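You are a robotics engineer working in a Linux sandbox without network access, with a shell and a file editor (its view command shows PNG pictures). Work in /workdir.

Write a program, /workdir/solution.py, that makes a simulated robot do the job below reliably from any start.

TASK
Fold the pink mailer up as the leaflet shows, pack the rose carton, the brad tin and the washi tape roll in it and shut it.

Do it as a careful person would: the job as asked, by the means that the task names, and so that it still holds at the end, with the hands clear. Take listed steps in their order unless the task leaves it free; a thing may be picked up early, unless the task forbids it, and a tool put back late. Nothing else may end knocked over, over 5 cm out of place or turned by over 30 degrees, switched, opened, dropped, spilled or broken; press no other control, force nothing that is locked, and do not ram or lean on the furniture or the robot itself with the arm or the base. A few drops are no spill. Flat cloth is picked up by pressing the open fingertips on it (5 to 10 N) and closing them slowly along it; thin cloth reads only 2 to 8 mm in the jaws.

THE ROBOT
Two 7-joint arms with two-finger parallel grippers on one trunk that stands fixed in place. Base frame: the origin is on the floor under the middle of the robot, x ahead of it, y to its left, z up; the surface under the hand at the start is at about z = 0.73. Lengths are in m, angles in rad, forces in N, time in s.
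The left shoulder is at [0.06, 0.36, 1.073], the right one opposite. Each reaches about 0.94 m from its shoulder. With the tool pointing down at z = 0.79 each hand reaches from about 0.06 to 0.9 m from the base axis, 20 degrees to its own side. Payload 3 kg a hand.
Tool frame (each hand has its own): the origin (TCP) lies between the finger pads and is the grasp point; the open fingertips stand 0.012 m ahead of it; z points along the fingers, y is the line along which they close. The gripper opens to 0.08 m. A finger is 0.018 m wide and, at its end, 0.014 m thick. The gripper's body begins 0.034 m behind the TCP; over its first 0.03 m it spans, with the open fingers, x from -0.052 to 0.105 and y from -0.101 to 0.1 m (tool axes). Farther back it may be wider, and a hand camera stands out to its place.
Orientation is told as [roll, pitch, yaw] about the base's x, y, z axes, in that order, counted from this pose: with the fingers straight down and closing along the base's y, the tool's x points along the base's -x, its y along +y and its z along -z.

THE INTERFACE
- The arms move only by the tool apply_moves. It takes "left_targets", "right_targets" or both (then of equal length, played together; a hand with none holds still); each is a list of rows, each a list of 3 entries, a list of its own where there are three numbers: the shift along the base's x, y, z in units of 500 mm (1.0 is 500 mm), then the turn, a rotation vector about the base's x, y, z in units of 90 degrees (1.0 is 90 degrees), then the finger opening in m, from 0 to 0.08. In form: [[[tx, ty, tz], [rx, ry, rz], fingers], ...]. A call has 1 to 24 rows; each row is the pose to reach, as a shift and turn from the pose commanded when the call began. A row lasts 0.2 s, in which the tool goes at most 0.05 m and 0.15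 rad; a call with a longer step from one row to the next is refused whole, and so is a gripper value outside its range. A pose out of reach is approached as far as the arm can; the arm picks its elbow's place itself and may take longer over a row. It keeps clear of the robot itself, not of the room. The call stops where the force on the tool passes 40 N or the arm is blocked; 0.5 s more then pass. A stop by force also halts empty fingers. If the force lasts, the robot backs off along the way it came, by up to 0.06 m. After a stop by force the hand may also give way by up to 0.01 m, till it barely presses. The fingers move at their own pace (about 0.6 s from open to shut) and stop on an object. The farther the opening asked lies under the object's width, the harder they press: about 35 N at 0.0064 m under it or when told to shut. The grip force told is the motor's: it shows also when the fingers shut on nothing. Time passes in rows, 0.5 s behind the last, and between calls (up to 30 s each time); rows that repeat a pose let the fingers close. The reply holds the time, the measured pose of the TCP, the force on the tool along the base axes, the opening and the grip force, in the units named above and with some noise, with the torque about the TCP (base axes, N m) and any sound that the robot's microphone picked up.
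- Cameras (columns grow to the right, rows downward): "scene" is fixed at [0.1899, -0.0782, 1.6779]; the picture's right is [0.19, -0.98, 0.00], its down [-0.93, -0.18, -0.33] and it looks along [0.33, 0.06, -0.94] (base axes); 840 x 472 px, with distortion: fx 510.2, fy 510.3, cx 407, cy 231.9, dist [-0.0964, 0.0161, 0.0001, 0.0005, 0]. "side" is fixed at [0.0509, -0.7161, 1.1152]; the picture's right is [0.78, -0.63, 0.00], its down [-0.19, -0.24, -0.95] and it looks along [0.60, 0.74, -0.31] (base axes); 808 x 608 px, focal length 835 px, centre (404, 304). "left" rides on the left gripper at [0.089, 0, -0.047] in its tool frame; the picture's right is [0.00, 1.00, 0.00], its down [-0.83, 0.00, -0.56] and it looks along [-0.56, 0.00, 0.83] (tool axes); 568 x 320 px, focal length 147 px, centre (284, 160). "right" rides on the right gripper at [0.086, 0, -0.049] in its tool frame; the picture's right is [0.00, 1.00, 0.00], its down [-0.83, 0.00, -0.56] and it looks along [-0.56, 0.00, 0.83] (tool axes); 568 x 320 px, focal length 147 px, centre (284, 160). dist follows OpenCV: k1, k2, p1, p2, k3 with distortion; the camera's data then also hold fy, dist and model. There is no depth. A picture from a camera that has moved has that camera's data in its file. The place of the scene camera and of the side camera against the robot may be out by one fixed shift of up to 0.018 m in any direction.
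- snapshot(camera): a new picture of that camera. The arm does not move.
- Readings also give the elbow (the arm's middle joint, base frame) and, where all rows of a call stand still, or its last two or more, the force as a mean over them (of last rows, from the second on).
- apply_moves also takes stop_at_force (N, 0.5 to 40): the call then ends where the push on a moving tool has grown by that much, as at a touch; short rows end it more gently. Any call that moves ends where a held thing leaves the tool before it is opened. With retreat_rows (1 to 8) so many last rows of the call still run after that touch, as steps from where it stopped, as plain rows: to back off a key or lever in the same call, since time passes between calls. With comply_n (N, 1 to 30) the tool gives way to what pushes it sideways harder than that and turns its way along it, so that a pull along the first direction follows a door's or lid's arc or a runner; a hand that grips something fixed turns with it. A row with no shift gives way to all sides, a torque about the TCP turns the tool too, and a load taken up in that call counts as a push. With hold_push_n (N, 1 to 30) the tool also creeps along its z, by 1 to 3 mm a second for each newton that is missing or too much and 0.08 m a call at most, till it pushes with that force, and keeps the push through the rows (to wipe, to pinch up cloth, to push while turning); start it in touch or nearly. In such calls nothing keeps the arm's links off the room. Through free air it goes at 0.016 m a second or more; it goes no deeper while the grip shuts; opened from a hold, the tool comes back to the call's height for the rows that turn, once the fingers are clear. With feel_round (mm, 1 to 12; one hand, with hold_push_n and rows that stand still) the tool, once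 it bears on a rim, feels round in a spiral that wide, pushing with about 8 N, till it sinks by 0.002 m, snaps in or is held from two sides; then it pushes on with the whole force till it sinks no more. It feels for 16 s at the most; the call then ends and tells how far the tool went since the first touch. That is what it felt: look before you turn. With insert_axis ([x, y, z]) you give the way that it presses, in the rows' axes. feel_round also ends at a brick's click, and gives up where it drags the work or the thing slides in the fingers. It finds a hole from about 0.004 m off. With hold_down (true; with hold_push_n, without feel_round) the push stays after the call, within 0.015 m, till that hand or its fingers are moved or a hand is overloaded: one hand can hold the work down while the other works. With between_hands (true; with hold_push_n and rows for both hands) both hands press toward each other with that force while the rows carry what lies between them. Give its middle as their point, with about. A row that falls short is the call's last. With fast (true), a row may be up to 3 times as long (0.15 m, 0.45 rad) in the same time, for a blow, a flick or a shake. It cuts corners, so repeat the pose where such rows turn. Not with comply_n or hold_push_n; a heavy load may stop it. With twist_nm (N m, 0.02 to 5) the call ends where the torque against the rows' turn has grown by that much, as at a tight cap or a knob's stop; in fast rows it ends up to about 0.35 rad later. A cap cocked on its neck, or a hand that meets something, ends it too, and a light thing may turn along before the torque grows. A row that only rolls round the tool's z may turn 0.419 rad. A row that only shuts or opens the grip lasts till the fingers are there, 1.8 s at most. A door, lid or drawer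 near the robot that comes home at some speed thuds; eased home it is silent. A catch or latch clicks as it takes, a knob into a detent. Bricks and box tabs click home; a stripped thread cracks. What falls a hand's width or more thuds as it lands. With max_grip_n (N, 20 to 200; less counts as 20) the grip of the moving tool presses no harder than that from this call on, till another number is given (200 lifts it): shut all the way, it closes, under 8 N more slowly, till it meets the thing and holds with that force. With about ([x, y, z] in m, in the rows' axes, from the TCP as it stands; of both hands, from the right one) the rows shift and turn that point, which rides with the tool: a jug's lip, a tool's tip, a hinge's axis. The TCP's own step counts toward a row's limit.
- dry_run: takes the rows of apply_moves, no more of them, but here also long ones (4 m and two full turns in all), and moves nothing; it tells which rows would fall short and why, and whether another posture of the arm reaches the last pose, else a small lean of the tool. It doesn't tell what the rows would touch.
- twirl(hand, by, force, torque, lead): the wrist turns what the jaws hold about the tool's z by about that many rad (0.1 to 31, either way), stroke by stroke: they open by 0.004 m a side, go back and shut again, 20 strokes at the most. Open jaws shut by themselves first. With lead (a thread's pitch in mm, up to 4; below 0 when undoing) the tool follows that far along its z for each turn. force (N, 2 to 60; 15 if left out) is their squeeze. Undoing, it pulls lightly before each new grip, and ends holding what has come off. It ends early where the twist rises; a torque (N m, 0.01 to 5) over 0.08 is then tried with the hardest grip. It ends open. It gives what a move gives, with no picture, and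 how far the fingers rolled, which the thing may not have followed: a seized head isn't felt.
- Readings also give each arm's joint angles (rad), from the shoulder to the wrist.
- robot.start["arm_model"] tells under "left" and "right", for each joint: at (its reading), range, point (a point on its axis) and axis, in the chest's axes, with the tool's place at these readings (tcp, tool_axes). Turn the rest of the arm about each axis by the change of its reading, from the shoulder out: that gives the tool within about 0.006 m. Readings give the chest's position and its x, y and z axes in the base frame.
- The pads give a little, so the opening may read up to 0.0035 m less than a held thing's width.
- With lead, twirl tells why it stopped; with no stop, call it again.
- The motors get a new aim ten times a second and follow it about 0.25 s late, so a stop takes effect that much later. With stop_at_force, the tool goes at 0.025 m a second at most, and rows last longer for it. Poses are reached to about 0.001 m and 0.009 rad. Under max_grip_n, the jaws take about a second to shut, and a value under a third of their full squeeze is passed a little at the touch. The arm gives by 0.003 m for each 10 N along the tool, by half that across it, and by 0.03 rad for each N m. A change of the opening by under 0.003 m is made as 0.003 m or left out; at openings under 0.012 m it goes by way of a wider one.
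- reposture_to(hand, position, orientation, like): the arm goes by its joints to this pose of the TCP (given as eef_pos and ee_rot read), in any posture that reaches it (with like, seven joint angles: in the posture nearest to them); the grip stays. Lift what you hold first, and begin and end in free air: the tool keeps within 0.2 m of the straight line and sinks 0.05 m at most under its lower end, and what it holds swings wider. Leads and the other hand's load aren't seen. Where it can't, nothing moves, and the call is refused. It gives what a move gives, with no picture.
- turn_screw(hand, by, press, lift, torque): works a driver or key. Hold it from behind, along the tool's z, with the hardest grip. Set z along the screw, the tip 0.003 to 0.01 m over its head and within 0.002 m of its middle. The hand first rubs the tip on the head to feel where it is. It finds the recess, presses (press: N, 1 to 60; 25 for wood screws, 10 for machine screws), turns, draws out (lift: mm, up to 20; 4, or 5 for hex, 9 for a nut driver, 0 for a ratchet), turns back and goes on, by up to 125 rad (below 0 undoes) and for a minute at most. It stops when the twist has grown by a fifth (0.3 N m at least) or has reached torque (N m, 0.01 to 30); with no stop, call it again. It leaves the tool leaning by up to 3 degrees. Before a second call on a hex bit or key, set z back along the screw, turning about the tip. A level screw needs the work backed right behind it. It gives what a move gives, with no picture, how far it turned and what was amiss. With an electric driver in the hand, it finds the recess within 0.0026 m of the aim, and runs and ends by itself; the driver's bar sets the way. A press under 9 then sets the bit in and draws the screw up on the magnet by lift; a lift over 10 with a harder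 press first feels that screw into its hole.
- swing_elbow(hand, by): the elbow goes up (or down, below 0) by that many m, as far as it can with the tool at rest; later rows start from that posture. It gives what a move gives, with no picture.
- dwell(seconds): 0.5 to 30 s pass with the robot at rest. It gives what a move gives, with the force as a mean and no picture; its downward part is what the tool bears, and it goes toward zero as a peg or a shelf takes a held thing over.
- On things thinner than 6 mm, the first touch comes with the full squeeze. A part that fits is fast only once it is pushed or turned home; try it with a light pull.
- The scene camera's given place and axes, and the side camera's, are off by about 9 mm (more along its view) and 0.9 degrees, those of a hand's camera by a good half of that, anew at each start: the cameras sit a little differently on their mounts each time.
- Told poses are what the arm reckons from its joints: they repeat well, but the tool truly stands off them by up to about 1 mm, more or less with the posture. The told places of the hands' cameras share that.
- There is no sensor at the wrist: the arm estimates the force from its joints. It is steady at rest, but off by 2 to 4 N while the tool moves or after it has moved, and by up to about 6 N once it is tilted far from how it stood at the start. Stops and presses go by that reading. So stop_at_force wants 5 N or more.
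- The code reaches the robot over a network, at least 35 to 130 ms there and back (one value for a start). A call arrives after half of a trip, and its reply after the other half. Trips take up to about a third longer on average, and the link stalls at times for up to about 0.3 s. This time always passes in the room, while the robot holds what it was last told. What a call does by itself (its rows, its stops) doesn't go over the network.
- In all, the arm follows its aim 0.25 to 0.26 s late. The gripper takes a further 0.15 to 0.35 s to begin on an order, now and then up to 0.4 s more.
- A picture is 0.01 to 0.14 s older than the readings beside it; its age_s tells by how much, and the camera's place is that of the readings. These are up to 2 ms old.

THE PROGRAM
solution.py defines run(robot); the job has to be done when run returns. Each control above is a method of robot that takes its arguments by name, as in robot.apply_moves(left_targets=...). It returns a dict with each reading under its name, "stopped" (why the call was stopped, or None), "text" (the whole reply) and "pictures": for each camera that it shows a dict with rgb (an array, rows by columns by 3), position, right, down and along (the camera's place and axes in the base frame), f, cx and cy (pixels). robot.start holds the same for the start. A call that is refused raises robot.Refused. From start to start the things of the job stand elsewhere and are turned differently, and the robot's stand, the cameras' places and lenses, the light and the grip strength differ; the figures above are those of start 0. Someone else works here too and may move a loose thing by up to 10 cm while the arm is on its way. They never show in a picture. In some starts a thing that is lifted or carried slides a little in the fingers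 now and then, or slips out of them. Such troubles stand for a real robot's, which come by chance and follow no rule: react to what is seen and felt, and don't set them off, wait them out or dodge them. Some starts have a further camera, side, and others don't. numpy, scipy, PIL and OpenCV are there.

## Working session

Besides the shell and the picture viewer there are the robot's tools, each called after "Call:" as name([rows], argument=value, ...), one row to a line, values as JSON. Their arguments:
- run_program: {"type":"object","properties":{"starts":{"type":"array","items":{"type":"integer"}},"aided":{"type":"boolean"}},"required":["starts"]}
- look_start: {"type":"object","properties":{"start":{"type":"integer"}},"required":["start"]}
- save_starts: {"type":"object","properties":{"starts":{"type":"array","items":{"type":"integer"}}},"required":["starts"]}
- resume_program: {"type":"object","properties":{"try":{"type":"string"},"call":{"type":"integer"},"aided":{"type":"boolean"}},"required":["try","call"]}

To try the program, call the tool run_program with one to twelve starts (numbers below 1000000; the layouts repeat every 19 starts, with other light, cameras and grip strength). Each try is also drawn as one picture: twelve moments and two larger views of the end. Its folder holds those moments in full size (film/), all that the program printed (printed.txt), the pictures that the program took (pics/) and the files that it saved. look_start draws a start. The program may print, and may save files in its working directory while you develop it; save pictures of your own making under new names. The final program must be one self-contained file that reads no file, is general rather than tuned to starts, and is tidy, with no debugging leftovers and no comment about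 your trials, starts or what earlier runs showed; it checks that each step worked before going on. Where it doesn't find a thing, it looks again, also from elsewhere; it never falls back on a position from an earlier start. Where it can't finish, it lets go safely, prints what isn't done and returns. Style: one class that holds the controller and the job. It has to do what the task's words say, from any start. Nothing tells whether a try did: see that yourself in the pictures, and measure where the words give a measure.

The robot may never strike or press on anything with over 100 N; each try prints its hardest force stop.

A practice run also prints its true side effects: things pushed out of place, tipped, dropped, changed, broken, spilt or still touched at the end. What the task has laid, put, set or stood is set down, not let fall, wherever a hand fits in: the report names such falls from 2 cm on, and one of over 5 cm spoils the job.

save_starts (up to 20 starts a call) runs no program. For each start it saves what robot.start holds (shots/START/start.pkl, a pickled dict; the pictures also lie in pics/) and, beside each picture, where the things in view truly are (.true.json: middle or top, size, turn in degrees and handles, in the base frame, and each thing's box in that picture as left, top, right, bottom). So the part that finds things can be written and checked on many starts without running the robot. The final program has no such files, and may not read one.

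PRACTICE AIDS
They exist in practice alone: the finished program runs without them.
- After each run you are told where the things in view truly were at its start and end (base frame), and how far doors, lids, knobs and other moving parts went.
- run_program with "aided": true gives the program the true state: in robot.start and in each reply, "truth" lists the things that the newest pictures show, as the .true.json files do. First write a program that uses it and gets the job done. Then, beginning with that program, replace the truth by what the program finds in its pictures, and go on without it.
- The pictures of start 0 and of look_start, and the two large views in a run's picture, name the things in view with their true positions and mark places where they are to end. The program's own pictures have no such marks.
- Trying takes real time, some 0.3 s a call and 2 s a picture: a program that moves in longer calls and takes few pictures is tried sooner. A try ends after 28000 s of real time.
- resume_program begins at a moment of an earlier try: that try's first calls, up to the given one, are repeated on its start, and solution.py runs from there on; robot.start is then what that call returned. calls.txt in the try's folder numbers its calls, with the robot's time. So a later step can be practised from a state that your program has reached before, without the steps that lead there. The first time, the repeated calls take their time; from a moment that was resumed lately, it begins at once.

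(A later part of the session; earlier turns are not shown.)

Call:
run_program(starts=[160,161,162,164,166,167,100,109,116,117,112,136], aided=true)

```text
start 160: the program ran to its end; ended at 929 s after 621 calls; force stops 0; side effects: none; picture: runs/078_start160/film.png
truly, at the start (base frame, m): pink mailer middle [0.42, -0.23, 0.731], turned -39.0 degrees; rose carton middle [0.389, 0.141, 0.746], turned 92.0 degrees; pink mailer inside top [0.422, -0.226, 0.733], turned -39.0 degrees; brad tin middle [0.479, 0.134, 0.746], turned 86.0 degrees; washi tape roll middle [0.568, 0.127, 0.746], turned 86.0 degrees; small project board middle [0.479, 0.134, 0.733], turned 86.0 degrees; pink mailer right inner wall middle [0.551, -0.336, 0.731], turned to -0.0 degrees (shut 90.0, open 0.0); pink mailer right back ear middle [0.547, -0.234, 0.731], turned to 0.0 degrees (shut 90.0, open 0.0); pink mailer right wall top middle [0.529, -0.317, 0.731], turned to -0.0 degrees (shut 90.0, open 0.0); pink mailer right outer wall middle [0.505, -0.299, 0.731], turned to -0.0 degrees (shut 90.0, open 0.0); pink mailer right lid wing middle [0.588, -0.166, 0.731], turned to 0.0 degrees (shut 90.0, open 0.0); mailer leaflet middle [0.842, -0.18, 0.863], turned -89.0 degrees; pink mailer tuck flap middle [0.562, -0.053, 0.731], turned to -0.0 degrees (shut 90.0, open 0.0); pink mailer right front ear middle [0.451, -0.353, 0.731], turned to -0.0 degrees (shut 90.0, open 0.0); pink mailer back wall middle [0.469, -0.169, 0.731], turned to -0.0 degrees (shut 90.0, open 0.0); pink mailer left lid wing middle [0.446, -0.052, 0.731], turned to 0.0 degrees (shut 90.0, open 0.0)
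truly, at the end (base frame, m): pink mailer middle [0.471, -0.168, 0.732], turned -91.0 degrees; rose carton middle [0.492, -0.13, 0.744], turned 179.0 degrees; pink mailer inside top [0.475, -0.168, 0.733], turned -91.0 degrees; brad tin middle [0.496, -0.193, 0.743], turned 81.0 degrees; washi tape roll middle [0.458, -0.171, 0.743], turned 76.0 degrees; pink mailer right wall top middle [0.469, -0.248, 0.785], turned to 90.4 degrees (shut 90.0, open 0.0); pink mailer left wall top middle [0.473, -0.088, 0.784], turned to 94.9 degrees (shut 90.0, open 0.0); pink mailer right outer wall middle [0.469, -0.252, 0.758], turned to 89.5 degrees (shut 90.0, open 0.0); pink mailer left outer wall middle [0.473, -0.085, 0.758], turned to 89.5 degrees (shut 90.0, open 0.0); pink mailer right inner wall middle [0.469, -0.244, 0.759], turned to 88.8 degrees (shut 90.0, open 0.0); pink mailer right lid wing middle [0.47, -0.236, 0.764], turned to 103.3 degrees (shut 90.0, open 0.0); pink mailer left lid wing middle [0.474, -0.097, 0.763], turned to 91.9 degrees (shut 90.0, open 0.0); pink mailer right front ear middle [0.44, -0.247, 0.757], turned to 89.4 degrees (shut 90.0, open 0.0); pink mailer left front ear middle [0.443, -0.087, 0.757], turned to 89.4 degrees (shut 90.0, open 0.0); pink mailer left inner wall middle [0.473, -0.092, 0.758], turned to 84.3 degrees (shut 90.0, open 0.0); pink mailer right back ear middle [0.498, -0.249, 0.756], turned to 89.4 degrees (shut 90.0, open 0.0)
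truly, parts that move: pink mailer right inner wall turns from 90 (shut) to 0 (open) degrees: -0 at the start, -0 to 108.2 on the way, 88.8 at the end; pink mailer right back ear turns from 90 (shut) to 0 (open) degrees: 0 at the start, -13.2 to 114.5 on the way, 89.4 at the end; pink mailer right wall top turns from 90 (shut) to 0 (open) degrees: -0 at the start, -0 to 99.2 on the way, 90.4 at the end; pink mailer right outer wall turns from 90 (shut) to 0 (open) degrees: -0 at the start, -0 to 90.6 on the way, 89.5 at the end; pink mailer right lid wing turns from 90 (shut) to 0 (open) degrees: 0 at the start, -0.6 to 172 on the way, 103.3 at the end; pink mailer tuck flap turns from 90 (shut) to 0 (open) degrees: -0 at the start, -0 to 111.3 on the way, 88 at the end; pink mailer right front ear turns from 90 (shut) to 0 (open) degrees: -0 at the start, -27 to 115.4 on the way, 89.4 at the end; pink mailer back wall turns from 90 (shut) to 0 (open) degrees: -0 at the start, -0 to 149.9 on the way, 90.7 at the end
The mailer is folded, packed and shut.

start 161: the program ran to its end; ended at 909 s after 631 calls; force stops 0; side effects: none; picture: runs/078_start161/film.png
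truly, at the start (base frame, m): pink mailer middle [0.523, -0.247, 0.731], turned -114.0 degrees; rose carton middle [0.543, 0.024, 0.746], turned -174.0 degrees; pink mailer inside top [0.527, -0.249, 0.733], turned -114.0 degrees; brad tin middle [0.544, 0.114, 0.746], turned 180.0 degrees; washi tape roll middle [0.544, 0.204, 0.746], turned 180.0 degrees; pink mailer right outer wall middle [0.478, -0.348, 0.731], turned to -0.0 degrees (shut 90.0, open 0.0); pink mailer right back ear middle [0.551, -0.372, 0.731], turned to 0.0 degrees (shut 90.0, open 0.0); pink mailer right wall top middle [0.466, -0.375, 0.731], turned to -0.0 degrees (shut 90.0, open 0.0); small project board middle [0.544, 0.114, 0.733], turned 180.0 degrees; pink mailer back wall middle [0.594, -0.279, 0.731], turned to -0.0 degrees (shut 90.0, open 0.0); pink mailer right inner wall middle [0.454, -0.401, 0.731], turned to -0.0 degrees (shut 90.0, open 0.0); pink mailer right front ear middle [0.411, -0.309, 0.731], turned to -0.0 degrees (shut 90.0, open 0.0); pink mailer front wall middle [0.452, -0.215, 0.731], turned to 0.0 degrees (shut 90.0, open 0.0); pink mailer right lid wing middle [0.628, -0.394, 0.731], turned to 0.0 degrees (shut 90.0, open 0.0); pink mailer lid middle [0.664, -0.31, 0.731], turned to -0.0 degrees (shut 90.0, open 0.0); pink mailer left back ear middle [0.635, -0.185, 0.731], turned to 0.0 degrees (shut 90.0, open 0.0)
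truly, at the end (base frame, m): pink mailer middle [0.47, -0.247, 0.732], turned -89.0 degrees; rose carton middle [0.486, -0.209, 0.744], turned -178.0 degrees; pink mailer inside top [0.474, -0.247, 0.733], turned -89.0 degrees; brad tin middle [0.493, -0.271, 0.743], turned -172.0 degrees; washi tape roll middle [0.452, -0.253, 0.743], turned 180.0 degrees; pink mailer left wall top middle [0.468, -0.167, 0.784], turned to 94.8 degrees (shut 90.0, open 0.0); pink mailer right wall top middle [0.471, -0.328, 0.785], turned to 90.5 degrees (shut 90.0, open 0.0); pink mailer left outer wall middle [0.468, -0.164, 0.758], turned to 89.5 degrees (shut 90.0, open 0.0); pink mailer right outer wall middle [0.471, -0.331, 0.758], turned to 89.5 degrees (shut 90.0, open 0.0); pink mailer left lid wing middle [0.469, -0.176, 0.763], turned to 92.0 degrees (shut 90.0, open 0.0); pink mailer left inner wall middle [0.468, -0.171, 0.758], turned to 84.4 degrees (shut 90.0, open 0.0); pink mailer right inner wall middle [0.471, -0.324, 0.759], turned to 88.7 degrees (shut 90.0, open 0.0); pink mailer left front ear middle [0.439, -0.168, 0.757], turned to 89.4 degrees (shut 90.0, open 0.0); pink mailer right lid wing middle [0.471, -0.315, 0.764], turned to 103.3 degrees (shut 90.0, open 0.0); pink mailer right front ear middle [0.441, -0.328, 0.757], turned to 89.4 degrees (shut 90.0, open 0.0); pink mailer left back ear middle [0.497, -0.167, 0.756], turned to 89.4 degrees (shut 90.0, open 0.0)
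truly, parts that move: pink mailer right outer wall turns from 90 (shut) to 0 (open) degrees: -0 at the start, -0 to 90.7 on the way, 89.5 at the end; pink mailer right back ear turns from 90 (shut) to 0 (open) degrees: 0 at the start, -15.2 to 116.2 on the way, 89.4 at the end; pink mailer right wall top turns from 90 (shut) to 0 (open) degrees: -0 at the start, -0 to 98.3 on the way, 90.5 at the end; pink mailer back wall turns from 90 (shut) to 0 (open) degrees: -0 at the start, -0.1 to 150.4 on the way, 91.2 at the end; pink mailer right inner wall turns from 90 (shut) to 0 (open) degrees: -0 at the start, -0 to 108.5 on the way, 88.7 at the end; pink mailer right front ear turns from 90 (shut) to 0 (open) degrees: -0 at the start, -24.1 to 116.3 on the way, 89.4 at the end; pink mailer front wall turns from 90 (shut) to 0 (open) degrees: 0 at the start, 0 to 145.7 on the way, 89.3 at the end; pink mailer right lid wing turns from 90 (shut) to 0 (open) degrees: 0 at the start, -0.4 to 172 on the way, 103.3 at the end
The mailer is folded, packed and shut.

start 162: the program ran to its end; ended at 833 s after 576 calls; force stops 1, the hardest at 40 N; side effects: none; picture: runs/078_start162/film.png
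truly, at the start (base frame, m): pink mailer middle [0.334, -0.061, 0.731], turned -78.0 degrees; rose carton middle [0.476, 0.39, 0.746], turned 4.0 degrees; pink mailer inside top [0.338, -0.06, 0.733], turned -78.0 degrees; brad tin middle [0.472, 0.3, 0.746], turned -2.0 degrees; washi tape roll middle [0.469, 0.21, 0.746], turned -2.0 degrees; mailer leaflet middle [0.756, -0.04, 0.863], turned -84.0 degrees; pink mailer tuck flap middle [0.556, -0.015, 0.731], turned to -0.0 degrees (shut 90.0, open 0.0); small project board middle [0.472, 0.3, 0.733], turned -2.0 degrees; pink mailer lid middle [0.485, -0.03, 0.731], turned to -0.0 degrees (shut 90.0, open 0.0); pink mailer right lid wing middle [0.504, -0.119, 0.731], turned to 0.0 degrees (shut 90.0, open 0.0); pink mailer left lid wing middle [0.467, 0.06, 0.731], turned to 0.0 degrees (shut 90.0, open 0.0); pink mailer back wall middle [0.41, -0.045, 0.731], turned to -0.0 degrees (shut 90.0, open 0.0); pink mailer right back ear middle [0.429, -0.146, 0.731], turned to 0.0 degrees (shut 90.0, open 0.0); pink mailer left back ear middle [0.388, 0.055, 0.731], turned to 0.0 degrees (shut 90.0, open 0.0); pink mailer right outer wall middle [0.356, -0.169, 0.731], turned to -0.0 degrees (shut 90.0, open 0.0); pink mailer right wall top middle [0.362, -0.198, 0.731], turned to -0.0 degrees (shut 90.0, open 0.0)
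truly, at the end (base frame, m): pink mailer middle [0.466, -0.066, 0.732], turned -88.0 degrees; rose carton middle [0.483, -0.028, 0.744], turned 3.0 degrees; pink mailer inside top [0.47, -0.066, 0.733], turned -88.0 degrees; brad tin middle [0.493, -0.09, 0.743], turned -1.0 degrees; washi tape roll middle [0.452, -0.073, 0.743], turned 0.0 degrees; pink mailer left wall top middle [0.464, 0.014, 0.784], turned to 94.9 degrees (shut 90.0, open 0.0); pink mailer right wall top middle [0.468, -0.146, 0.785], turned to 89.7 degrees (shut 90.0, open 0.0); pink mailer left outer wall middle [0.464, 0.018, 0.758], turned to 89.5 degrees (shut 90.0, open 0.0); pink mailer right outer wall middle [0.468, -0.149, 0.758], turned to 89.5 degrees (shut 90.0, open 0.0); pink mailer left lid wing middle [0.465, 0.006, 0.763], turned to 92.0 degrees (shut 90.0, open 0.0); pink mailer left inner wall middle [0.464, 0.011, 0.758], turned to 84.3 degrees (shut 90.0, open 0.0); pink mailer right inner wall middle [0.468, -0.142, 0.759], turned to 89.6 degrees (shut 90.0, open 0.0); pink mailer right lid wing middle [0.468, -0.133, 0.764], turned to 103.3 degrees (shut 90.0, open 0.0); pink mailer left back ear middle [0.492, 0.015, 0.756], turned to 89.4 degrees (shut 90.0, open 0.0); pink mailer right front ear middle [0.439, -0.147, 0.757], turned to 89.4 degrees (shut 90.0, open 0.0); pink mailer left front ear middle [0.434, 0.013, 0.757], turned to 89.4 degrees (shut 90.0, open 0.0)
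truly, parts that move: pink mailer tuck flap turns from 90 (shut) to 0 (open) degrees: -0 at the start, -0 to 113 on the way, 88 at the end; pink mailer lid turns from 90 (shut) to 0 (open) degrees: -0 at the start, -66.1 to 91.5 on the way, 91.5 at the end; pink mailer right lid wing turns from 90 (shut) to 0 (open) degrees: 0 at the start, -0.3 to 172 on the way, 103.3 at the end; pink mailer left lid wing turns from 90 (shut) to 0 (open) degrees: 0 at the start, -1.4 to 172 on the way, 92 at the end; pink mailer back wall turns from 90 (shut) to 0 (open) degrees: -0 at the start, -0 to 149.9 on the way, 91.1 at the end; pink mailer right back ear turns from 90 (shut) to 0 (open) degrees: 0 at the start, -14.4 to 115.3 on the way, 89.4 at the end; pink mailer left back ear turns from 90 (shut) to 0 (open) degrees: 0 at the start, -29.2 to 113.4 on the way, 89.4 at the end; pink mailer right outer wall turns from 90 (shut) to 0 (open) degrees: -0 at the start, -0 to 90.8 on the way, 89.5 at the end
The mailer is folded, packed and shut.

start 164: the program ran to its end; ended at 860 s after 591 calls; force stops 1, the hardest at 40 N; side effects: none; picture: runs/078_start164/film.png
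truly, at the start (base frame, m): pink mailer middle [0.421, -0.175, 0.731], turned -114.0 degrees; rose carton middle [0.578, 0.179, 0.746], turned -94.0 degrees; pink mailer inside top [0.425, -0.177, 0.733], turned -114.0 degrees; brad tin middle [0.489, 0.194, 0.746], turned -100.0 degrees; washi tape roll middle [0.4, 0.209, 0.746], turned -100.0 degrees; small project board middle [0.489, 0.194, 0.733], turned -100.0 degrees; pink mailer tuck flap middle [0.629, -0.266, 0.731], turned to -0.0 degrees (shut 90.0, open 0.0); pink mailer left lid wing middle [0.6, -0.154, 0.731], turned to 0.0 degrees (shut 90.0, open 0.0); pink mailer lid middle [0.563, -0.237, 0.731], turned to -0.0 degrees (shut 90.0, open 0.0); pink mailer left back ear middle [0.532, -0.112, 0.731], turned to 0.0 degrees (shut 90.0, open 0.0); pink mailer back wall middle [0.493, -0.206, 0.731], turned to -0.0 degrees (shut 90.0, open 0.0); pink mailer right lid wing middle [0.527, -0.321, 0.731], turned to 0.0 degrees (shut 90.0, open 0.0); mailer leaflet middle [0.893, 0.003, 0.863], turned -90.0 degrees; pink mailer left outer wall middle [0.465, -0.074, 0.731], turned to -0.0 degrees (shut 90.0, open 0.0); pink mailer right back ear middle [0.45, -0.299, 0.731], turned to 0.0 degrees (shut 90.0, open 0.0); pink mailer left wall top middle [0.477, -0.047, 0.731], turned to -0.0 degrees (shut 90.0, open 0.0)
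truly, at the end (base frame, m): pink mailer middle [0.469, -0.106, 0.731], turned -92.0 degrees; rose carton middle [0.491, -0.069, 0.743], turned -1.0 degrees; pink mailer inside top [0.473, -0.106, 0.733], turned -92.0 degrees; brad tin middle [0.494, -0.132, 0.743], turned -105.0 degrees; washi tape roll middle [0.455, -0.112, 0.743], turned -103.0 degrees; pink mailer right wall top middle [0.467, -0.186, 0.785], turned to 89.4 degrees (shut 90.0, open 0.0); pink mailer left wall top middle [0.472, -0.026, 0.784], turned to 94.8 degrees (shut 90.0, open 0.0); pink mailer right outer wall middle [0.467, -0.189, 0.758], turned to 89.5 degrees (shut 90.0, open 0.0); pink mailer left outer wall middle [0.472, -0.022, 0.758], turned to 89.5 degrees (shut 90.0, open 0.0); pink mailer right inner wall middle [0.467, -0.182, 0.759], turned to 89.8 degrees (shut 90.0, open 0.0); pink mailer right lid wing middle [0.468, -0.173, 0.764], turned to 103.3 degrees (shut 90.0, open 0.0); pink mailer left lid wing middle [0.472, -0.038, 0.763], turned to 101.0 degrees (shut 90.0, open 0.0); pink mailer left inner wall middle [0.471, -0.029, 0.758], turned to 84.4 degrees (shut 90.0, open 0.0); pink mailer left front ear middle [0.442, -0.025, 0.757], turned to 89.4 degrees (shut 90.0, open 0.0); pink mailer right front ear middle [0.437, -0.185, 0.757], turned to 89.4 degrees (shut 90.0, open 0.0); pink mailer right back ear middle [0.495, -0.187, 0.756], turned to 89.4 degrees (shut 90.0, open 0.0)
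truly, parts that move: pink mailer tuck flap turns from 90 (shut) to 0 (open) degrees: -0 at the start, -0 to 108.6 on the way, 88 at the end; pink mailer left lid wing turns from 90 (shut) to 0 (open) degrees: 0 at the start, -1.4 to 172 on the way, 101 at the end; pink mailer lid turns from 90 (shut) to 0 (open) degrees: -0 at the start, -65 to 91.5 on the way, 91.5 at the end; pink mailer left back ear turns from 90 (shut) to 0 (open) degrees: 0 at the start, -12.7 to 112.1 on the way, 89.4 at the end; pink mailer back wall turns from 90 (shut) to 0 (open) degrees: -0 at the start, -0.1 to 140.6 on the way, 91.2 at the end; pink mailer right lid wing turns from 90 (shut) to 0 (open) degrees: 0 at the start, 0 to 172 on the way, 103.3 at the end; pink mailer left outer wall turns from 90 (shut) to 0 (open) degrees: -0 at the start, -0 to 90.5 on the way, 89.5 at the end; pink mailer right back ear turns from 90 (shut) to 0 (open) degrees: 0 at the start, -12.7 to 112.3 on the way, 89.4 at the end
The mailer is folded, packed and shut.

start 166: the program ran to its end; ended at 910 s after 635 calls; force stops 0; side effects: none; picture: runs/078_start166/film.png
truly, at the start (base frame, m): pink mailer middle [0.479, -0.14, 0.731], turned -40.0 degrees; rose carton middle [0.452, 0.185, 0.746], turned 156.0 degrees; pink mailer inside top [0.482, -0.137, 0.733], turned -40.0 degrees; brad tin middle [0.497, 0.263, 0.746], turned 150.0 degrees; washi tape roll middle [0.542, 0.341, 0.746], turned 150.0 degrees; pink mailer right outer wall middle [0.563, -0.211, 0.731], turned to -0.0 degrees (shut 90.0, open 0.0); pink mailer right back ear middle [0.607, -0.147, 0.731], turned to 0.0 degrees (shut 90.0, open 0.0); pink mailer right wall top middle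 [0.586, -0.23, 0.731], turned to -0.0 degrees (shut 90.0, open 0.0); pink mailer back wall middle [0.53, -0.08, 0.731], turned to -0.0 degrees (shut 90.0, open 0.0); pink mailer right front ear middle [0.508, -0.264, 0.731], turned to -0.0 degrees (shut 90.0, open 0.0); pink mailer right inner wall middle [0.608, -0.249, 0.731], turned to -0.0 degrees (shut 90.0, open 0.0); pink mailer front wall middle [0.429, -0.199, 0.731], turned to 0.0 degrees (shut 90.0, open 0.0); pink mailer right lid wing middle [0.649, -0.08, 0.731], turned to 0.0 degrees (shut 90.0, open 0.0); pink mailer lid middle [0.579, -0.022, 0.731], turned to -0.0 degrees (shut 90.0, open 0.0); small project board middle [0.497, 0.263, 0.733], turned 150.0 degrees; pink mailer left outer wall middle [0.395, -0.068, 0.731], turned to -0.0 degrees (shut 90.0, open 0.0)
truly, at the end (base frame, m): pink mailer middle [0.461, -0.1, 0.732], turned -89.0 degrees; rose carton middle [0.481, -0.061, 0.744], turned -179.0 degrees; pink mailer inside top [0.465, -0.1, 0.733], turned -89.0 degrees; brad tin middle [0.485, -0.124, 0.743], turned 148.0 degrees; washi tape roll middle [0.444, -0.104, 0.743], turned 149.0 degrees; pink mailer right wall top middle [0.462, -0.18, 0.785], turned to 89.9 degrees (shut 90.0, open 0.0); pink mailer left wall top middle [0.46, -0.019, 0.784], turned to 94.9 degrees (shut 90.0, open 0.0); pink mailer left outer wall middle [0.46, -0.016, 0.758], turned to 89.5 degrees (shut 90.0, open 0.0); pink mailer right outer wall middle [0.462, -0.183, 0.758], turned to 89.5 degrees (shut 90.0, open 0.0); pink mailer left lid wing middle [0.461, -0.028, 0.764], turned to 91.6 degrees (shut 90.0, open 0.0); pink mailer right inner wall middle [0.462, -0.176, 0.759], turned to 89.3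 degrees (shut 90.0, open 0.0); pink mailer right lid wing middle [0.463, -0.167, 0.764], turned to 103.2 degrees (shut 90.0, open 0.0); pink mailer left inner wall middle [0.46, -0.023, 0.758], turned to 84.3 degrees (shut 90.0, open 0.0); pink mailer right front ear middle [0.433, -0.18, 0.757], turned to 89.4 degrees (shut 90.0, open 0.0); pink mailer left front ear middle [0.431, -0.02, 0.757], turned to 89.4 degrees (shut 90.0, open 0.0); pink mailer left back ear middle [0.489, -0.019, 0.756], turned to 89.4 degrees (shut 90.0, open 0.0)
truly, parts that move: pink mailer right outer wall turns from 90 (shut) to 0 (open) degrees: -0 at the start, -0 to 90.7 on the way, 89.5 at the end; pink mailer right back ear turns from 90 (shut) to 0 (open) degrees: 0 at the start, -11.4 to 115.7 on the way, 89.4 at the end; pink mailer right wall top turns from 90 (shut) to 0 (open) degrees: -0 at the start, -0 to 98.5 on the way, 89.9 at the end; pink mailer back wall turns from 90 (shut) to 0 (open) degrees: -0 at the start, -0 to 148.7 on the way, 90.6 at the end; pink mailer right front ear turns from 90 (shut) to 0 (open) degrees: -0 at the start, -26.9 to 115.8 on the way, 89.4 at the end; pink mailer right inner wall turns from 90 (shut) to 0 (open) degrees: -0 at the start, -0 to 105.6 on the way, 89.3 at the end; pink mailer front wall turns from 90 (shut) to 0 (open) degrees: 0 at the start, 0 to 146.8 on the way, 89.9 at the end; pink mailer right lid wing turns from 90 (shut) to 0 (open) degrees: 0 at the start, 0 to 172 on the way, 103.2 at the end
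The mailer is folded, packed and shut.

start 167: the program ran to its end; ended at 887 s after 593 calls; force stops 1, the hardest at 44 N; side effects: none; picture: runs/078_start167/film.png
truly, at the start (base frame, m): pink mailer middle [0.501, -0.248, 0.731], turned -101.0 degrees; rose carton middle [0.662, 0.044, 0.746], turned -142.0 degrees; pink mailer inside top [0.505, -0.249, 0.733], turned -101.0 degrees; brad tin middle [0.615, 0.121, 0.746], turned -148.0 degrees; washi tape roll middle [0.567, 0.198, 0.746], turned -148.0 degrees; small project board middle [0.615, 0.121, 0.733], turned -148.0 degrees; pink mailer back wall middle [0.577, -0.264, 0.731], turned to -0.0 degrees (shut 90.0, open 0.0); pink mailer right back ear middle [0.556, -0.364, 0.731], turned to 0.0 degrees (shut 90.0, open 0.0); pink mailer right outer wall middle [0.479, -0.356, 0.731], turned to -0.0 degrees (shut 90.0, open 0.0); pink mailer front wall middle [0.425, -0.233, 0.731], turned to 0.0 degrees (shut 90.0, open 0.0); pink mailer right wall top middle [0.473, -0.385, 0.731], turned to -0.0 degrees (shut 90.0, open 0.0); pink mailer lid middle [0.652, -0.279, 0.731], turned to -0.0 degrees (shut 90.0, open 0.0); pink mailer right front ear middle [0.406, -0.333, 0.731], turned to -0.0 degrees (shut 90.0, open 0.0); pink mailer left back ear middle [0.596, -0.163, 0.731], turned to 0.0 degrees (shut 90.0, open 0.0); pink mailer left outer wall middle [0.523, -0.14, 0.731], turned to -0.0 degrees (shut 90.0, open 0.0); pink mailer right lid wing middle [0.635, -0.368, 0.731], turned to 0.0 degrees (shut 90.0, open 0.0)
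truly, at the end (base frame, m): pink mailer middle [0.472, -0.252, 0.731], turned -90.0 degrees; rose carton middle [0.492, -0.214, 0.743], turned 0.0 degrees; pink mailer inside top [0.476, -0.252, 0.733], turned -90.0 degrees; brad tin middle [0.496, -0.276, 0.743], turned -152.0 degrees; washi tape roll middle [0.456, -0.257, 0.743], turned -151.0 degrees; pink mailer left wall top middle [0.472, -0.172, 0.784], turned to 94.8 degrees (shut 90.0, open 0.0); pink mailer right wall top middle [0.472, -0.332, 0.785], turned to 90.0 degrees (shut 90.0, open 0.0); pink mailer left outer wall middle [0.472, -0.168, 0.758], turned to 89.5 degrees (shut 90.0, open 0.0); pink mailer left lid wing middle [0.473, -0.18, 0.763], turned to 91.3 degrees (shut 90.0, open 0.0); pink mailer right outer wall middle [0.472, -0.335, 0.758], turned to 89.5 degrees (shut 90.0, open 0.0); pink mailer left inner wall middle [0.472, -0.175, 0.758], turned to 84.4 degrees (shut 90.0, open 0.0); pink mailer left front ear middle [0.443, -0.172, 0.757], turned to 89.4 degrees (shut 90.0, open 0.0); pink mailer right inner wall middle [0.472, -0.328, 0.759], turned to 89.3 degrees (shut 90.0, open 0.0); pink mailer left back ear middle [0.501, -0.172, 0.756], turned to 89.4 degrees (shut 90.0, open 0.0); pink mailer right lid wing middle [0.472, -0.319, 0.764], turned to 103.3 degrees (shut 90.0, open 0.0); pink mailer right front ear middle [0.442, -0.332, 0.757], turned to 89.4 degrees (shut 90.0, open 0.0)
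truly, parts that move: pink mailer back wall turns from 90 (shut) to 0 (open) degrees: -0 at the start, -0 to 149.7 on the way, 91.2 at the end; pink mailer right back ear turns from 90 (shut) to 0 (open) degrees: 0 at the start, -12.4 to 113.8 on the way, 89.4 at the end; pink mailer right outer wall turns from 90 (shut) to 0 (open) degrees: -0 at the start, -0.1 to 90.7 on the way, 89.5 at the end; pink mailer front wall turns from 90 (shut) to 0 (open) degrees: 0 at the start, 0 to 146.8 on the way, 89.2 at the end; pink mailer right wall top turns from 90 (shut) to 0 (open) degrees: -0 at the start, -0 to 98.4 on the way, 90 at the end; pink mailer lid turns from 90 (shut) to 0 (open) degrees: -0 at the start, -66.1 to 91.5 on the way, 91.5 at the end; pink mailer right front ear turns from 90 (shut) to 0 (open) degrees: -0 at the start, -27.6 to 113.9 on the way, 89.4 at the end; pink mailer left back ear turns from 90 (shut) to 0 (open) degrees: 0 at the start, -28.3 to 112.1 on the way, 89.4 at the end
The mailer is folded, packed and shut.

start 100: the program ran to its end; ended at 815 s after 562 calls; force stops 0; side effects: none; picture: runs/078_start100/film.png
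truly, at the start (base frame, m): pink mailer middle [0.463, -0.127, 0.731], turned -36.0 degrees; rose carton middle [0.62, 0.23, 0.746], turned -84.0 degrees; pink mailer inside top [0.465, -0.124, 0.733], turned -36.0 degrees; brad tin middle [0.53, 0.23, 0.746], turned -90.0 degrees; washi tape roll middle [0.44, 0.231, 0.746], turned -90.0 degrees; small project board middle [0.53, 0.23, 0.733], turned -90.0 degrees; pink mailer right inner wall middle [0.599, -0.227, 0.731], turned to -0.0 degrees (shut 90.0, open 0.0); pink mailer right wall top middle [0.576, -0.21, 0.731], turned to -0.0 degrees (shut 90.0, open 0.0); pink mailer right back ear middle [0.591, -0.126, 0.731], turned to 0.0 degrees (shut 90.0, open 0.0); pink mailer right outer wall middle [0.552, -0.192, 0.731], turned to -0.0 degrees (shut 90.0, open 0.0); mailer leaflet middle [0.886, -0.086, 0.863], turned -90.0 degrees; pink mailer right lid wing middle [0.628, -0.056, 0.731], turned to 0.0 degrees (shut 90.0, open 0.0); pink mailer left lid wing middle [0.481, 0.052, 0.731], turned to 0.0 degrees (shut 90.0, open 0.0); pink mailer right front ear middle [0.5, -0.249, 0.731], turned to -0.0 degrees (shut 90.0, open 0.0); pink mailer tuck flap middle [0.597, 0.056, 0.731], turned to -0.0 degrees (shut 90.0, open 0.0); pink mailer back wall middle [0.509, -0.064, 0.731], turned to -0.0 degrees (shut 90.0, open 0.0)
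truly, at the end (base frame, m): pink mailer middle [0.463, -0.061, 0.732], turned -90.0 degrees; rose carton middle [0.484, -0.022, 0.744], turned 0.0 degrees; pink mailer inside top [0.467, -0.061, 0.733], turned -90.0 degrees; brad tin middle [0.488, -0.084, 0.743], turned -92.0 degrees; washi tape roll middle [0.447, -0.064, 0.743], turned -92.0 degrees; pink mailer right wall top middle [0.463, -0.141, 0.785], turned to 90.1 degrees (shut 90.0, open 0.0); pink mailer left wall top middle [0.462, 0.02, 0.784], turned to 94.9 degrees (shut 90.0, open 0.0); pink mailer right outer wall middle [0.463, -0.144, 0.758], turned to 89.5 degrees (shut 90.0, open 0.0); pink mailer left outer wall middle [0.462, 0.023, 0.758], turned to 89.5 degrees (shut 90.0, open 0.0); pink mailer left lid wing middle [0.463, 0.01, 0.763], turned to 93.4 degrees (shut 90.0, open 0.0); pink mailer right inner wall middle [0.463, -0.137, 0.759], turned to 89.1 degrees (shut 90.0, open 0.0); pink mailer right lid wing middle [0.464, -0.128, 0.764], turned to 103.3 degrees (shut 90.0, open 0.0); pink mailer left inner wall middle [0.462, 0.016, 0.758], turned to 84.3 degrees (shut 90.0, open 0.0); pink mailer right front ear middle [0.434, -0.141, 0.757], turned to 89.4 degrees (shut 90.0, open 0.0); pink mailer left front ear middle [0.433, 0.019, 0.757], turned to 89.4 degrees (shut 90.0, open 0.0); pink mailer right back ear middle [0.492, -0.141, 0.756], turned to 89.4 degrees (shut 90.0, open 0.0)
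truly, parts that move: pink mailer right inner wall turns from 90 (shut) to 0 (open) degrees: -0 at the start, -0 to 106 on the way, 89.1 at the end; pink mailer right wall top turns from 90 (shut) to 0 (open) degrees: -0 at the start, -0 to 98.7 on the way, 90.1 at the end; pink mailer right back ear turns from 90 (shut) to 0 (open) degrees: 0 at the start, -11.8 to 114.9 on the way, 89.4 at the end; pink mailer right outer wall turns from 90 (shut) to 0 (open) degrees: -0 at the start, -0 to 90.6 on the way, 89.5 at the end; pink mailer right lid wing turns from 90 (shut) to 0 (open) degrees: 0 at the start, 0 to 172 on the way, 103.3 at the end; pink mailer left lid wing turns from 90 (shut) to 0 (open) degrees: 0 at the start, -3 to 172 on the way, 93.4 at the end; pink mailer right front ear turns from 90 (shut) to 0 (open) degrees: -0 at the start, -26 to 115.3 on the way, 89.4 at the end; pink mailer tuck flap turns from 90 (shut) to 0 (open) degrees: -0 at the start, -0 to 114.3 on the way, 88 at the end
The mailer is folded, packed and shut.

start 109: the program ran to its end; ended at 823 s after 573 calls; force stops 0; side effects: none; picture: runs/078_start109/film.png
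truly, at the start (base frame, m): pink mailer middle [0.479, -0.14, 0.731], turned -40.0 degrees; rose carton middle [0.452, 0.185, 0.746], turned 156.0 degrees; pink mailer inside top [0.482, -0.137, 0.733], turned -40.0 degrees; brad tin middle [0.497, 0.263, 0.746], turned 150.0 degrees; washi tape roll middle [0.542, 0.341, 0.746], turned 150.0 degrees; small project board middle [0.497, 0.263, 0.733], turned 150.0 degrees; pink mailer right outer wall middle [0.563, -0.211, 0.731], turned to -0.0 degrees (shut 90.0, open 0.0); pink mailer right wall top middle [0.586, -0.23, 0.731], turned to -0.0 degrees (shut 90.0, open 0.0); pink mailer right inner wall middle [0.608, -0.249, 0.731], turned to -0.0 degrees (shut 90.0, open 0.0); pink mailer right front ear middle [0.508, -0.264, 0.731], turned to -0.0 degrees (shut 90.0, open 0.0); pink mailer right back ear middle [0.607, -0.147, 0.731], turned to 0.0 degrees (shut 90.0, open 0.0); pink mailer front wall middle [0.429, -0.199, 0.731], turned to 0.0 degrees (shut 90.0, open 0.0); pink mailer back wall middle [0.53, -0.08, 0.731], turned to -0.0 degrees (shut 90.0, open 0.0); pink mailer right lid wing middle [0.649, -0.08, 0.731], turned to 0.0 degrees (shut 90.0, open 0.0); pink mailer lid middle [0.579, -0.022, 0.731], turned to -0.0 degrees (shut 90.0, open 0.0); pink mailer left outer wall middle [0.395, -0.068, 0.731], turned to -0.0 degrees (shut 90.0, open 0.0)
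truly, at the end (base frame, m): pink mailer middle [0.472, -0.106, 0.731], turned -92.0 degrees; rose carton middle [0.49, -0.066, 0.743], turned 179.0 degrees; pink mailer inside top [0.476, -0.106, 0.733], turned -92.0 degrees; brad tin middle [0.499, -0.129, 0.743], turned 147.0 degrees; washi tape roll middle [0.458, -0.109, 0.743], turned 148.0 degrees; pink mailer right wall top middle [0.47, -0.186, 0.785], turned to 89.8 degrees (shut 90.0, open 0.0); pink mailer left wall top middle [0.474, -0.026, 0.784], turned to 94.8 degrees (shut 90.0, open 0.0); pink mailer right outer wall middle [0.47, -0.19, 0.758], turned to 89.5 degrees (shut 90.0, open 0.0); pink mailer left outer wall middle [0.474, -0.023, 0.758], turned to 89.5 degrees (shut 90.0, open 0.0); pink mailer right inner wall middle [0.47, -0.182, 0.759], turned to 89.4 degrees (shut 90.0, open 0.0); pink mailer right lid wing middle [0.471, -0.174, 0.764], turned to 103.3 degrees (shut 90.0, open 0.0); pink mailer left lid wing middle [0.474, -0.034, 0.763], turned to 91.2 degrees (shut 90.0, open 0.0); pink mailer right front ear middle [0.44, -0.185, 0.757], turned to 89.4 degrees (shut 90.0, open 0.0); pink mailer left front ear middle [0.444, -0.025, 0.757], turned to 89.4 degrees (shut 90.0, open 0.0); pink mailer left inner wall middle [0.474, -0.03, 0.758], turned to 84.4 degrees (shut 90.0, open 0.0); pink mailer right back ear middle [0.498, -0.187, 0.756], turned to 89.4 degrees (shut 90.0, open 0.0)
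truly, parts that move: pink mailer right outer wall turns from 90 (shut) to 0 (open) degrees: -0 at the start, -0 to 90.7 on the way, 89.5 at the end; pink mailer right wall top turns from 90 (shut) to 0 (open) degrees: -0 at the start, -0 to 98.5 on the way, 89.8 at the end; pink mailer right inner wall turns from 90 (shut) to 0 (open) degrees: -0 at the start, -0 to 105.4 on the way, 89.4 at the end; pink mailer right front ear turns from 90 (shut) to 0 (open) degrees: -0 at the start, -24.8 to 118.5 on the way, 89.4 at the end; pink mailer right back ear turns from 90 (shut) to 0 (open) degrees: 0 at the start, -13.5 to 115.6 on the way, 89.4 at the end; pink mailer front wall turns from 90 (shut) to 0 (open) degrees: 0 at the start, 0 to 146.1 on the way, 89.2 at the end; pink mailer back wall turns from 90 (shut) to 0 (open) degrees: -0 at the start, -0 to 150.1 on the way, 91.2 at the end; pink mailer right lid wing turns from 90 (shut) to 0 (open) degrees: 0 at the start, -0.2 to 172 on the way, 103.3 at the end
The mailer is folded, packed and shut.

start 116: the program ran to its end; ended at 908 s after 628 calls; force stops 0; side effects: none; picture: runs/078_start116/film.png
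truly, at the start (base frame, m): pink mailer middle [0.393, -0.012, 0.731], turned -97.0 degrees; rose carton middle [0.567, 0.254, 0.746], turned -95.0 degrees; pink mailer inside top [0.397, -0.012, 0.733], turned -97.0 degrees; brad tin middle [0.479, 0.271, 0.746], turned -101.0 degrees; washi tape roll middle [0.39, 0.288, 0.746], turned -101.0 degrees; pink mailer right lid wing middle [0.535, -0.121, 0.731], turned to 0.0 degrees (shut 90.0, open 0.0); pink mailer lid middle [0.546, -0.031, 0.731], turned to -0.0 degrees (shut 90.0, open 0.0); pink mailer right back ear middle [0.456, -0.123, 0.731], turned to 0.0 degrees (shut 90.0, open 0.0); pink mailer tuck flap middle [0.618, -0.04, 0.731], turned to -0.0 degrees (shut 90.0, open 0.0); pink mailer back wall middle [0.47, -0.021, 0.731], turned to -0.0 degrees (shut 90.0, open 0.0); pink mailer left lid wing middle [0.558, 0.059, 0.731], turned to 0.0 degrees (shut 90.0, open 0.0); pink mailer right outer wall middle [0.379, -0.121, 0.731], turned to -0.0 degrees (shut 90.0, open 0.0); pink mailer right wall top middle [0.375, -0.15, 0.731], turned to -0.0 degrees (shut 90.0, open 0.0); pink mailer right inner wall middle [0.372, -0.179, 0.731], turned to -0.0 degrees (shut 90.0, open 0.0); pink mailer left back ear middle [0.481, 0.08, 0.731], turned to 0.0 degrees (shut 90.0, open 0.0); mailer leaflet middle [0.778, 0.091, 0.863], turned -95.0 degrees
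truly, at the end (base frame, m): pink mailer middle [0.453, -0.057, 0.731], turned -88.0 degrees; rose carton middle [0.47, -0.017, 0.743], turned 3.0 degrees; pink mailer inside top [0.457, -0.057, 0.733], turned -88.0 degrees; brad tin middle [0.479, -0.08, 0.743], turned -100.0 degrees; washi tape roll middle [0.438, -0.062, 0.743], turned -99.0 degrees; pink mailer left wall top middle [0.45, 0.023, 0.784], turned to 94.8 degrees (shut 90.0, open 0.0); pink mailer right wall top middle [0.456, -0.137, 0.785], turned to 90.1 degrees (shut 90.0, open 0.0); pink mailer left outer wall middle [0.45, 0.026, 0.758], turned to 89.5 degrees (shut 90.0, open 0.0); pink mailer right outer wall middle [0.456, -0.141, 0.758], turned to 89.5 degrees (shut 90.0, open 0.0); pink mailer left lid wing middle [0.451, 0.014, 0.763], turned to 91.6 degrees (shut 90.0, open 0.0); pink mailer left inner wall middle [0.45, 0.019, 0.758], turned to 84.4 degrees (shut 90.0, open 0.0); pink mailer right inner wall middle [0.456, -0.134, 0.759], turned to 89.1 degrees (shut 90.0, open 0.0); pink mailer right front ear middle [0.427, -0.138, 0.757], turned to 89.4 degrees (shut 90.0, open 0.0); pink mailer right lid wing middle [0.456, -0.125, 0.764], turned to 103.2 degrees (shut 90.0, open 0.0); pink mailer left front ear middle [0.421, 0.022, 0.757], turned to 89.4 degrees (shut 90.0, open 0.0); pink mailer left back ear middle [0.479, 0.024, 0.756], turned to 89.4 degrees (shut 90.0, open 0.0)
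truly, parts that move: pink mailer right lid wing turns from 90 (shut) to 0 (open) degrees: 0 at the start, -0.2 to 172 on the way, 103.2 at the end; pink mailer lid turns from 90 (shut) to 0 (open) degrees: -0 at the start, -66 to 91.5 on the way, 91.5 at the end; pink mailer right back ear turns from 90 (shut) to 0 (open) degrees: 0 at the start, -13.9 to 116.8 on the way, 89.4 at the end; pink mailer tuck flap turns from 90 (shut) to 0 (open) degrees: -0 at the start, -0 to 113.9 on the way, 88 at the end; pink mailer back wall turns from 90 (shut) to 0 (open) degrees: -0 at the start, -0 to 150 on the way, 91.2 at the end; pink mailer left lid wing turns from 90 (shut) to 0 (open) degrees: 0 at the start, -1.6 to 172 on the way, 91.6 at the end; pink mailer right outer wall turns from 90 (shut) to 0 (open) degrees: -0 at the start, -0.1 to 91 on the way, 89.5 at the end; pink mailer right wall top turns from 90 (shut) to 0 (open) degrees: -0 at the start, -0 to 99.1 on the way, 90.1 at the end
The mailer is folded, packed and shut.

start 117: the program ran to its end; ended at 838 s after 593 calls; force stops 1, the hardest at 40 N; side effects: none; picture: runs/078_start117/film.png
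truly, at the start (base frame, m): pink mailer middle [0.376, -0.173, 0.731], turned -69.0 degrees; rose carton middle [0.463, 0.204, 0.746], turned 60.0 degrees; pink mailer inside top [0.379, -0.171, 0.733], turned -69.0 degrees; brad tin middle [0.536, 0.151, 0.746], turned 54.0 degrees; washi tape roll middle [0.608, 0.097, 0.746], turned 54.0 degrees; small project board middle [0.536, 0.151, 0.733], turned 54.0 degrees; pink mailer right lid wing middle [0.553, -0.203, 0.731], turned to 0.0 degrees (shut 90.0, open 0.0); pink mailer left lid wing middle [0.488, -0.032, 0.731], turned to 0.0 degrees (shut 90.0, open 0.0); pink mailer right back ear middle [0.484, -0.241, 0.731], turned to 0.0 degrees (shut 90.0, open 0.0); pink mailer right inner wall middle [0.436, -0.33, 0.731], turned to -0.0 degrees (shut 90.0, open 0.0); pink mailer right wall top middle [0.425, -0.303, 0.731], turned to -0.0 degrees (shut 90.0, open 0.0); pink mailer right outer wall middle [0.415, -0.275, 0.731], turned to -0.0 degrees (shut 90.0, open 0.0); pink mailer lid middle [0.52, -0.118, 0.731], turned to -0.0 degrees (shut 90.0, open 0.0); pink mailer left back ear middle [0.411, -0.05, 0.731], turned to 0.0 degrees (shut 90.0, open 0.0); pink mailer tuck flap middle [0.588, -0.092, 0.731], turned to -0.0 degrees (shut 90.0, open 0.0); pink mailer back wall middle [0.449, -0.145, 0.731], turned to -0.0 degrees (shut 90.0, open 0.0)
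truly, at the end (base frame, m): pink mailer middle [0.472, -0.203, 0.731], turned -92.0 degrees; rose carton middle [0.492, -0.166, 0.743], turned 179.0 degrees; pink mailer inside top [0.476, -0.203, 0.733], turned -92.0 degrees; brad tin middle [0.495, -0.228, 0.743], turned 49.0 degrees; washi tape roll middle [0.456, -0.207, 0.743], turned 50.0 degrees; pink mailer left wall top middle [0.475, -0.123, 0.784], turned to 94.8 degrees (shut 90.0, open 0.0); pink mailer right wall top middle [0.47, -0.283, 0.785], turned to 90.1 degrees (shut 90.0, open 0.0); pink mailer left outer wall middle [0.475, -0.12, 0.758], turned to 89.5 degrees (shut 90.0, open 0.0); pink mailer right outer wall middle [0.47, -0.287, 0.758], turned to 89.5 degrees (shut 90.0, open 0.0); pink mailer left lid wing middle [0.475, -0.132, 0.763], turned to 91.3 degrees (shut 90.0, open 0.0); pink mailer left front ear middle [0.445, -0.122, 0.757], turned to 89.4 degrees (shut 90.0, open 0.0); pink mailer left inner wall middle [0.475, -0.127, 0.758], turned to 84.4 degrees (shut 90.0, open 0.0); pink mailer right inner wall middle [0.47, -0.279, 0.759], turned to 89.1 degrees (shut 90.0, open 0.0); pink mailer right lid wing middle [0.471, -0.271, 0.764], turned to 103.3 degrees (shut 90.0, open 0.0); pink mailer right front ear middle [0.44, -0.282, 0.757], turned to 89.4 degrees (shut 90.0, open 0.0); pink mailer right back ear middle [0.499, -0.284, 0.756], turned to 89.4 degrees (shut 90.0, open 0.0)
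truly, parts that move: pink mailer right lid wing turns from 90 (shut) to 0 (open) degrees: 0 at the start, -0.4 to 172 on the way, 103.3 at the end; pink mailer left lid wing turns from 90 (shut) to 0 (open) degrees: 0 at the start, -1.9 to 172 on the way, 91.3 at the end; pink mailer right back ear turns from 90 (shut) to 0 (open) degrees: 0 at the start, -12 to 117 on the way, 89.4 at the end; pink mailer right inner wall turns from 90 (shut) to 0 (open) degrees: -0 at the start, -0 to 105.5 on the way, 89.1 at the end; pink mailer right wall top turns from 90 (shut) to 0 (open) degrees: -0 at the start, -0 to 98.7 on the way, 90.1 at the end; pink mailer right outer wall turns from 90 (shut) to 0 (open) degrees: -0 at the start, -0 to 90.7 on the way, 89.5 at the end; pink mailer lid turns from 90 (shut) to 0 (open) degrees: -0 at the start, -64.8 to 91.5 on the way, 91.5 at the end; pink mailer left back ear turns from 90 (shut) to 0 (open) degrees: 0 at the start, -27.3 to 115.1 on the way, 89.4 at the end
The mailer is folded, packed and shut.

start 112: the program ran to its end; ended at 817 s after 576 calls; force stops 0; side effects: none; picture: runs/078_start112/film.png
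truly, at the start (base frame, m): pink mailer middle [0.426, -0.082, 0.731], turned -173.0 degrees; rose carton middle [0.472, 0.169, 0.746], turned 177.0 degrees; pink mailer inside top [0.427, -0.086, 0.733], turned -173.0 degrees; brad tin middle [0.486, 0.258, 0.746], turned 171.0 degrees; washi tape roll middle [0.501, 0.347, 0.746], turned 171.0 degrees; small project board middle [0.486, 0.258, 0.733], turned 171.0 degrees; pink mailer left back ear middle [0.537, -0.145, 0.731], turned to 0.0 degrees (shut 90.0, open 0.0); pink mailer left wall top middle [0.565, -0.065, 0.731], turned to -0.0 degrees (shut 90.0, open 0.0); pink mailer left outer wall middle [0.535, -0.068, 0.731], turned to -0.0 degrees (shut 90.0, open 0.0); pink mailer left inner wall middle [0.594, -0.061, 0.731], turned to -0.0 degrees (shut 90.0, open 0.0); pink mailer left lid wing middle [0.535, -0.225, 0.731], turned to 0.0 degrees (shut 90.0, open 0.0); pink mailer back wall middle [0.436, -0.159, 0.731], turned to -0.0 degrees (shut 90.0, open 0.0); pink mailer left front ear middle [0.518, 0.007, 0.731], turned to -0.0 degrees (shut 90.0, open 0.0); pink mailer lid middle [0.445, -0.235, 0.731], turned to -0.0 degrees (shut 90.0, open 0.0); pink mailer front wall middle [0.417, -0.005, 0.731], turned to 0.0 degrees (shut 90.0, open 0.0); pink mailer tuck flap middle [0.454, -0.307, 0.731], turned to -0.0 degrees (shut 90.0, open 0.0)
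truly, at the end (base frame, m): pink mailer middle [0.468, -0.11, 0.731], turned -90.0 degrees; rose carton middle [0.489, -0.073, 0.743], turned -180.0 degrees; pink mailer inside top [0.472, -0.11, 0.733], turned -90.0 degrees; brad tin middle [0.495, -0.134, 0.743], turned 164.0 degrees; washi tape roll middle [0.456, -0.114, 0.743], turned 164.0 degrees; pink mailer left wall top middle [0.468, -0.03, 0.784], turned to 94.8 degrees (shut 90.0, open 0.0); pink mailer right wall top middle [0.468, -0.19, 0.785], turned to 89.9 degrees (shut 90.0, open 0.0); pink mailer left outer wall middle [0.468, -0.027, 0.758], turned to 89.5 degrees (shut 90.0, open 0.0); pink mailer right outer wall middle [0.468, -0.194, 0.758], turned to 89.5 degrees (shut 90.0, open 0.0); pink mailer left lid wing middle [0.469, -0.039, 0.763], turned to 91.9 degrees (shut 90.0, open 0.0); pink mailer left inner wall middle [0.468, -0.034, 0.758], turned to 84.4 degrees (shut 90.0, open 0.0); pink mailer right inner wall middle [0.468, -0.187, 0.759], turned to 89.3 degrees (shut 90.0, open 0.0); pink mailer right lid wing middle [0.468, -0.178, 0.764], turned to 103.3 degrees (shut 90.0, open 0.0); pink mailer left front ear middle [0.439, -0.03, 0.757], turned to 89.4 degrees (shut 90.0, open 0.0); pink mailer right front ear middle [0.438, -0.19, 0.757], turned to 89.4 degrees (shut 90.0, open 0.0); pink mailer left back ear middle [0.497, -0.03, 0.756], turned to 89.4 degrees (shut 90.0, open 0.0)
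truly, parts that move: pink mailer left back ear turns from 90 (shut) to 0 (open) degrees: 0 at the start, -27 to 113.6 on the way, 89.4 at the end; pink mailer left wall top turns from 90 (shut) to 0 (open) degrees: -0 at the start, -0 to 99.3 on the way, 94.8 at the end; pink mailer left outer wall turns from 90 (shut) to 0 (open) degrees: -0 at the start, -0 to 90.5 on the way, 89.5 at the end; pink mailer left inner wall turns from 90 (shut) to 0 (open) degrees: -0 at the start, -0 to 107.4 on the way, 84.4 at the end; pink mailer left lid wing turns from 90 (shut) to 0 (open) degrees: 0 at the start, -1.7 to 172 on the way, 91.9 at the end; pink mailer back wall turns from 90 (shut) to 0 (open) degrees: -0 at the start, -0 to 149.1 on the way, 91.1 at the end; pink mailer left front ear turns from 90 (shut) to 0 (open) degrees: -0 at the start, -26.2 to 115.4 on the way, 89.4 at the end; pink mailer lid turns from 90 (shut) to 0 (open) degrees: -0 at the start, -65.2 to 91.5 on the way, 91.5 at the end
The mailer is folded, packed and shut.

start 136: the program ran to its end; ended at 848 s after 574 calls; force stops 0; side effects: none; picture: runs/078_start136/film.png
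truly, at the start (base frame, m): pink mailer middle [0.376, -0.172, 0.731], turned -69.0 degrees; rose carton middle [0.463, 0.205, 0.746], turned 60.0 degrees; pink mailer inside top [0.379, -0.171, 0.733], turned -69.0 degrees; brad tin middle [0.536, 0.151, 0.746], turned 54.0 degrees; washi tape roll middle [0.608, 0.098, 0.746], turned 54.0 degrees; pink mailer right lid wing middle [0.553, -0.202, 0.731], turned to 0.0 degrees (shut 90.0, open 0.0); pink mailer right back ear middle [0.484, -0.241, 0.731], turned to 0.0 degrees (shut 90.0, open 0.0); pink mailer right inner wall middle [0.436, -0.33, 0.731], turned to -0.0 degrees (shut 90.0, open 0.0); pink mailer right wall top middle [0.426, -0.303, 0.731], turned to -0.0 degrees (shut 90.0, open 0.0); small project board middle [0.536, 0.151, 0.733], turned 54.0 degrees; pink mailer right outer wall middle [0.415, -0.275, 0.731], turned to -0.0 degrees (shut 90.0, open 0.0); pink mailer lid middle [0.52, -0.117, 0.731], turned to -0.0 degrees (shut 90.0, open 0.0); mailer leaflet middle [0.813, -0.111, 0.863], turned -91.0 degrees; pink mailer tuck flap middle [0.588, -0.092, 0.731], turned to -0.0 degrees (shut 90.0, open 0.0); pink mailer back wall middle [0.449, -0.145, 0.731], turned to -0.0 degrees (shut 90.0, open 0.0); pink mailer right front ear middle [0.341, -0.295, 0.731], turned to -0.0 degrees (shut 90.0, open 0.0)
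truly, at the end (base frame, m): pink mailer middle [0.471, -0.201, 0.731], turned -92.0 degrees; rose carton middle [0.493, -0.165, 0.743], turned 178.0 degrees; pink mailer inside top [0.475, -0.202, 0.733], turned -92.0 degrees; brad tin middle [0.496, -0.226, 0.743], turned 48.0 degrees; washi tape roll middle [0.448, -0.2, 0.743], turned 48.0 degrees; pink mailer left wall top middle [0.473, -0.121, 0.784], turned to 94.8 degrees (shut 90.0, open 0.0); pink mailer right wall top middle [0.468, -0.282, 0.785], turned to 90.5 degrees (shut 90.0, open 0.0); pink mailer left outer wall middle [0.473, -0.118, 0.758], turned to 89.5 degrees (shut 90.0, open 0.0); pink mailer right outer wall middle [0.468, -0.285, 0.758], turned to 89.5 degrees (shut 90.0, open 0.0); pink mailer left lid wing middle [0.474, -0.13, 0.763], turned to 92.6 degrees (shut 90.0, open 0.0); pink mailer left inner wall middle [0.473, -0.125, 0.758], turned to 84.4 degrees (shut 90.0, open 0.0); pink mailer left front ear middle [0.444, -0.12, 0.757], turned to 89.4 degrees (shut 90.0, open 0.0); pink mailer right inner wall middle [0.468, -0.278, 0.759], turned to 88.7 degrees (shut 90.0, open 0.0); pink mailer right lid wing middle [0.469, -0.269, 0.764], turned to 103.3 degrees (shut 90.0, open 0.0); pink mailer right front ear middle [0.439, -0.281, 0.757], turned to 89.4 degrees (shut 90.0, open 0.0); pink mailer right back ear middle [0.497, -0.282, 0.756], turned to 89.4 degrees (shut 90.0, open 0.0)
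truly, parts that move: pink mailer right lid wing turns from 90 (shut) to 0 (open) degrees: 0 at the start, 0 to 172 on the way, 103.3 at the end; pink mailer right back ear turns from 90 (shut) to 0 (open) degrees: 0 at the start, -14.3 to 115.8 on the way, 89.4 at the end; pink mailer right inner wall turns from 90 (shut) to 0 (open) degrees: -0 at the start, -0 to 107.9 on the way, 88.7 at the end; pink mailer right wall top turns from 90 (shut) to 0 (open) degrees: -0 at the start, -0 to 99 on the way, 90.5 at the end; pink mailer right outer wall turns from 90 (shut) to 0 (open) degrees: -0 at the start, -0 to 90.6 on the way, 89.5 at the end; pink mailer lid turns from 90 (shut) to 0 (open) degrees: -0 at the start, -66.4 to 91.5 on the way, 91.5 at the end; pink mailer tuck flap turns from 90 (shut) to 0 (open) degrees: -0 at the start, -0 to 108.5 on the way, 88 at the end; pink mailer back wall turns from 90 (shut) to 0 (open) degrees: -0 at the start, -0 to 150.3 on the way, 91.2 at the end
The mailer is folded, packed and shut.
```

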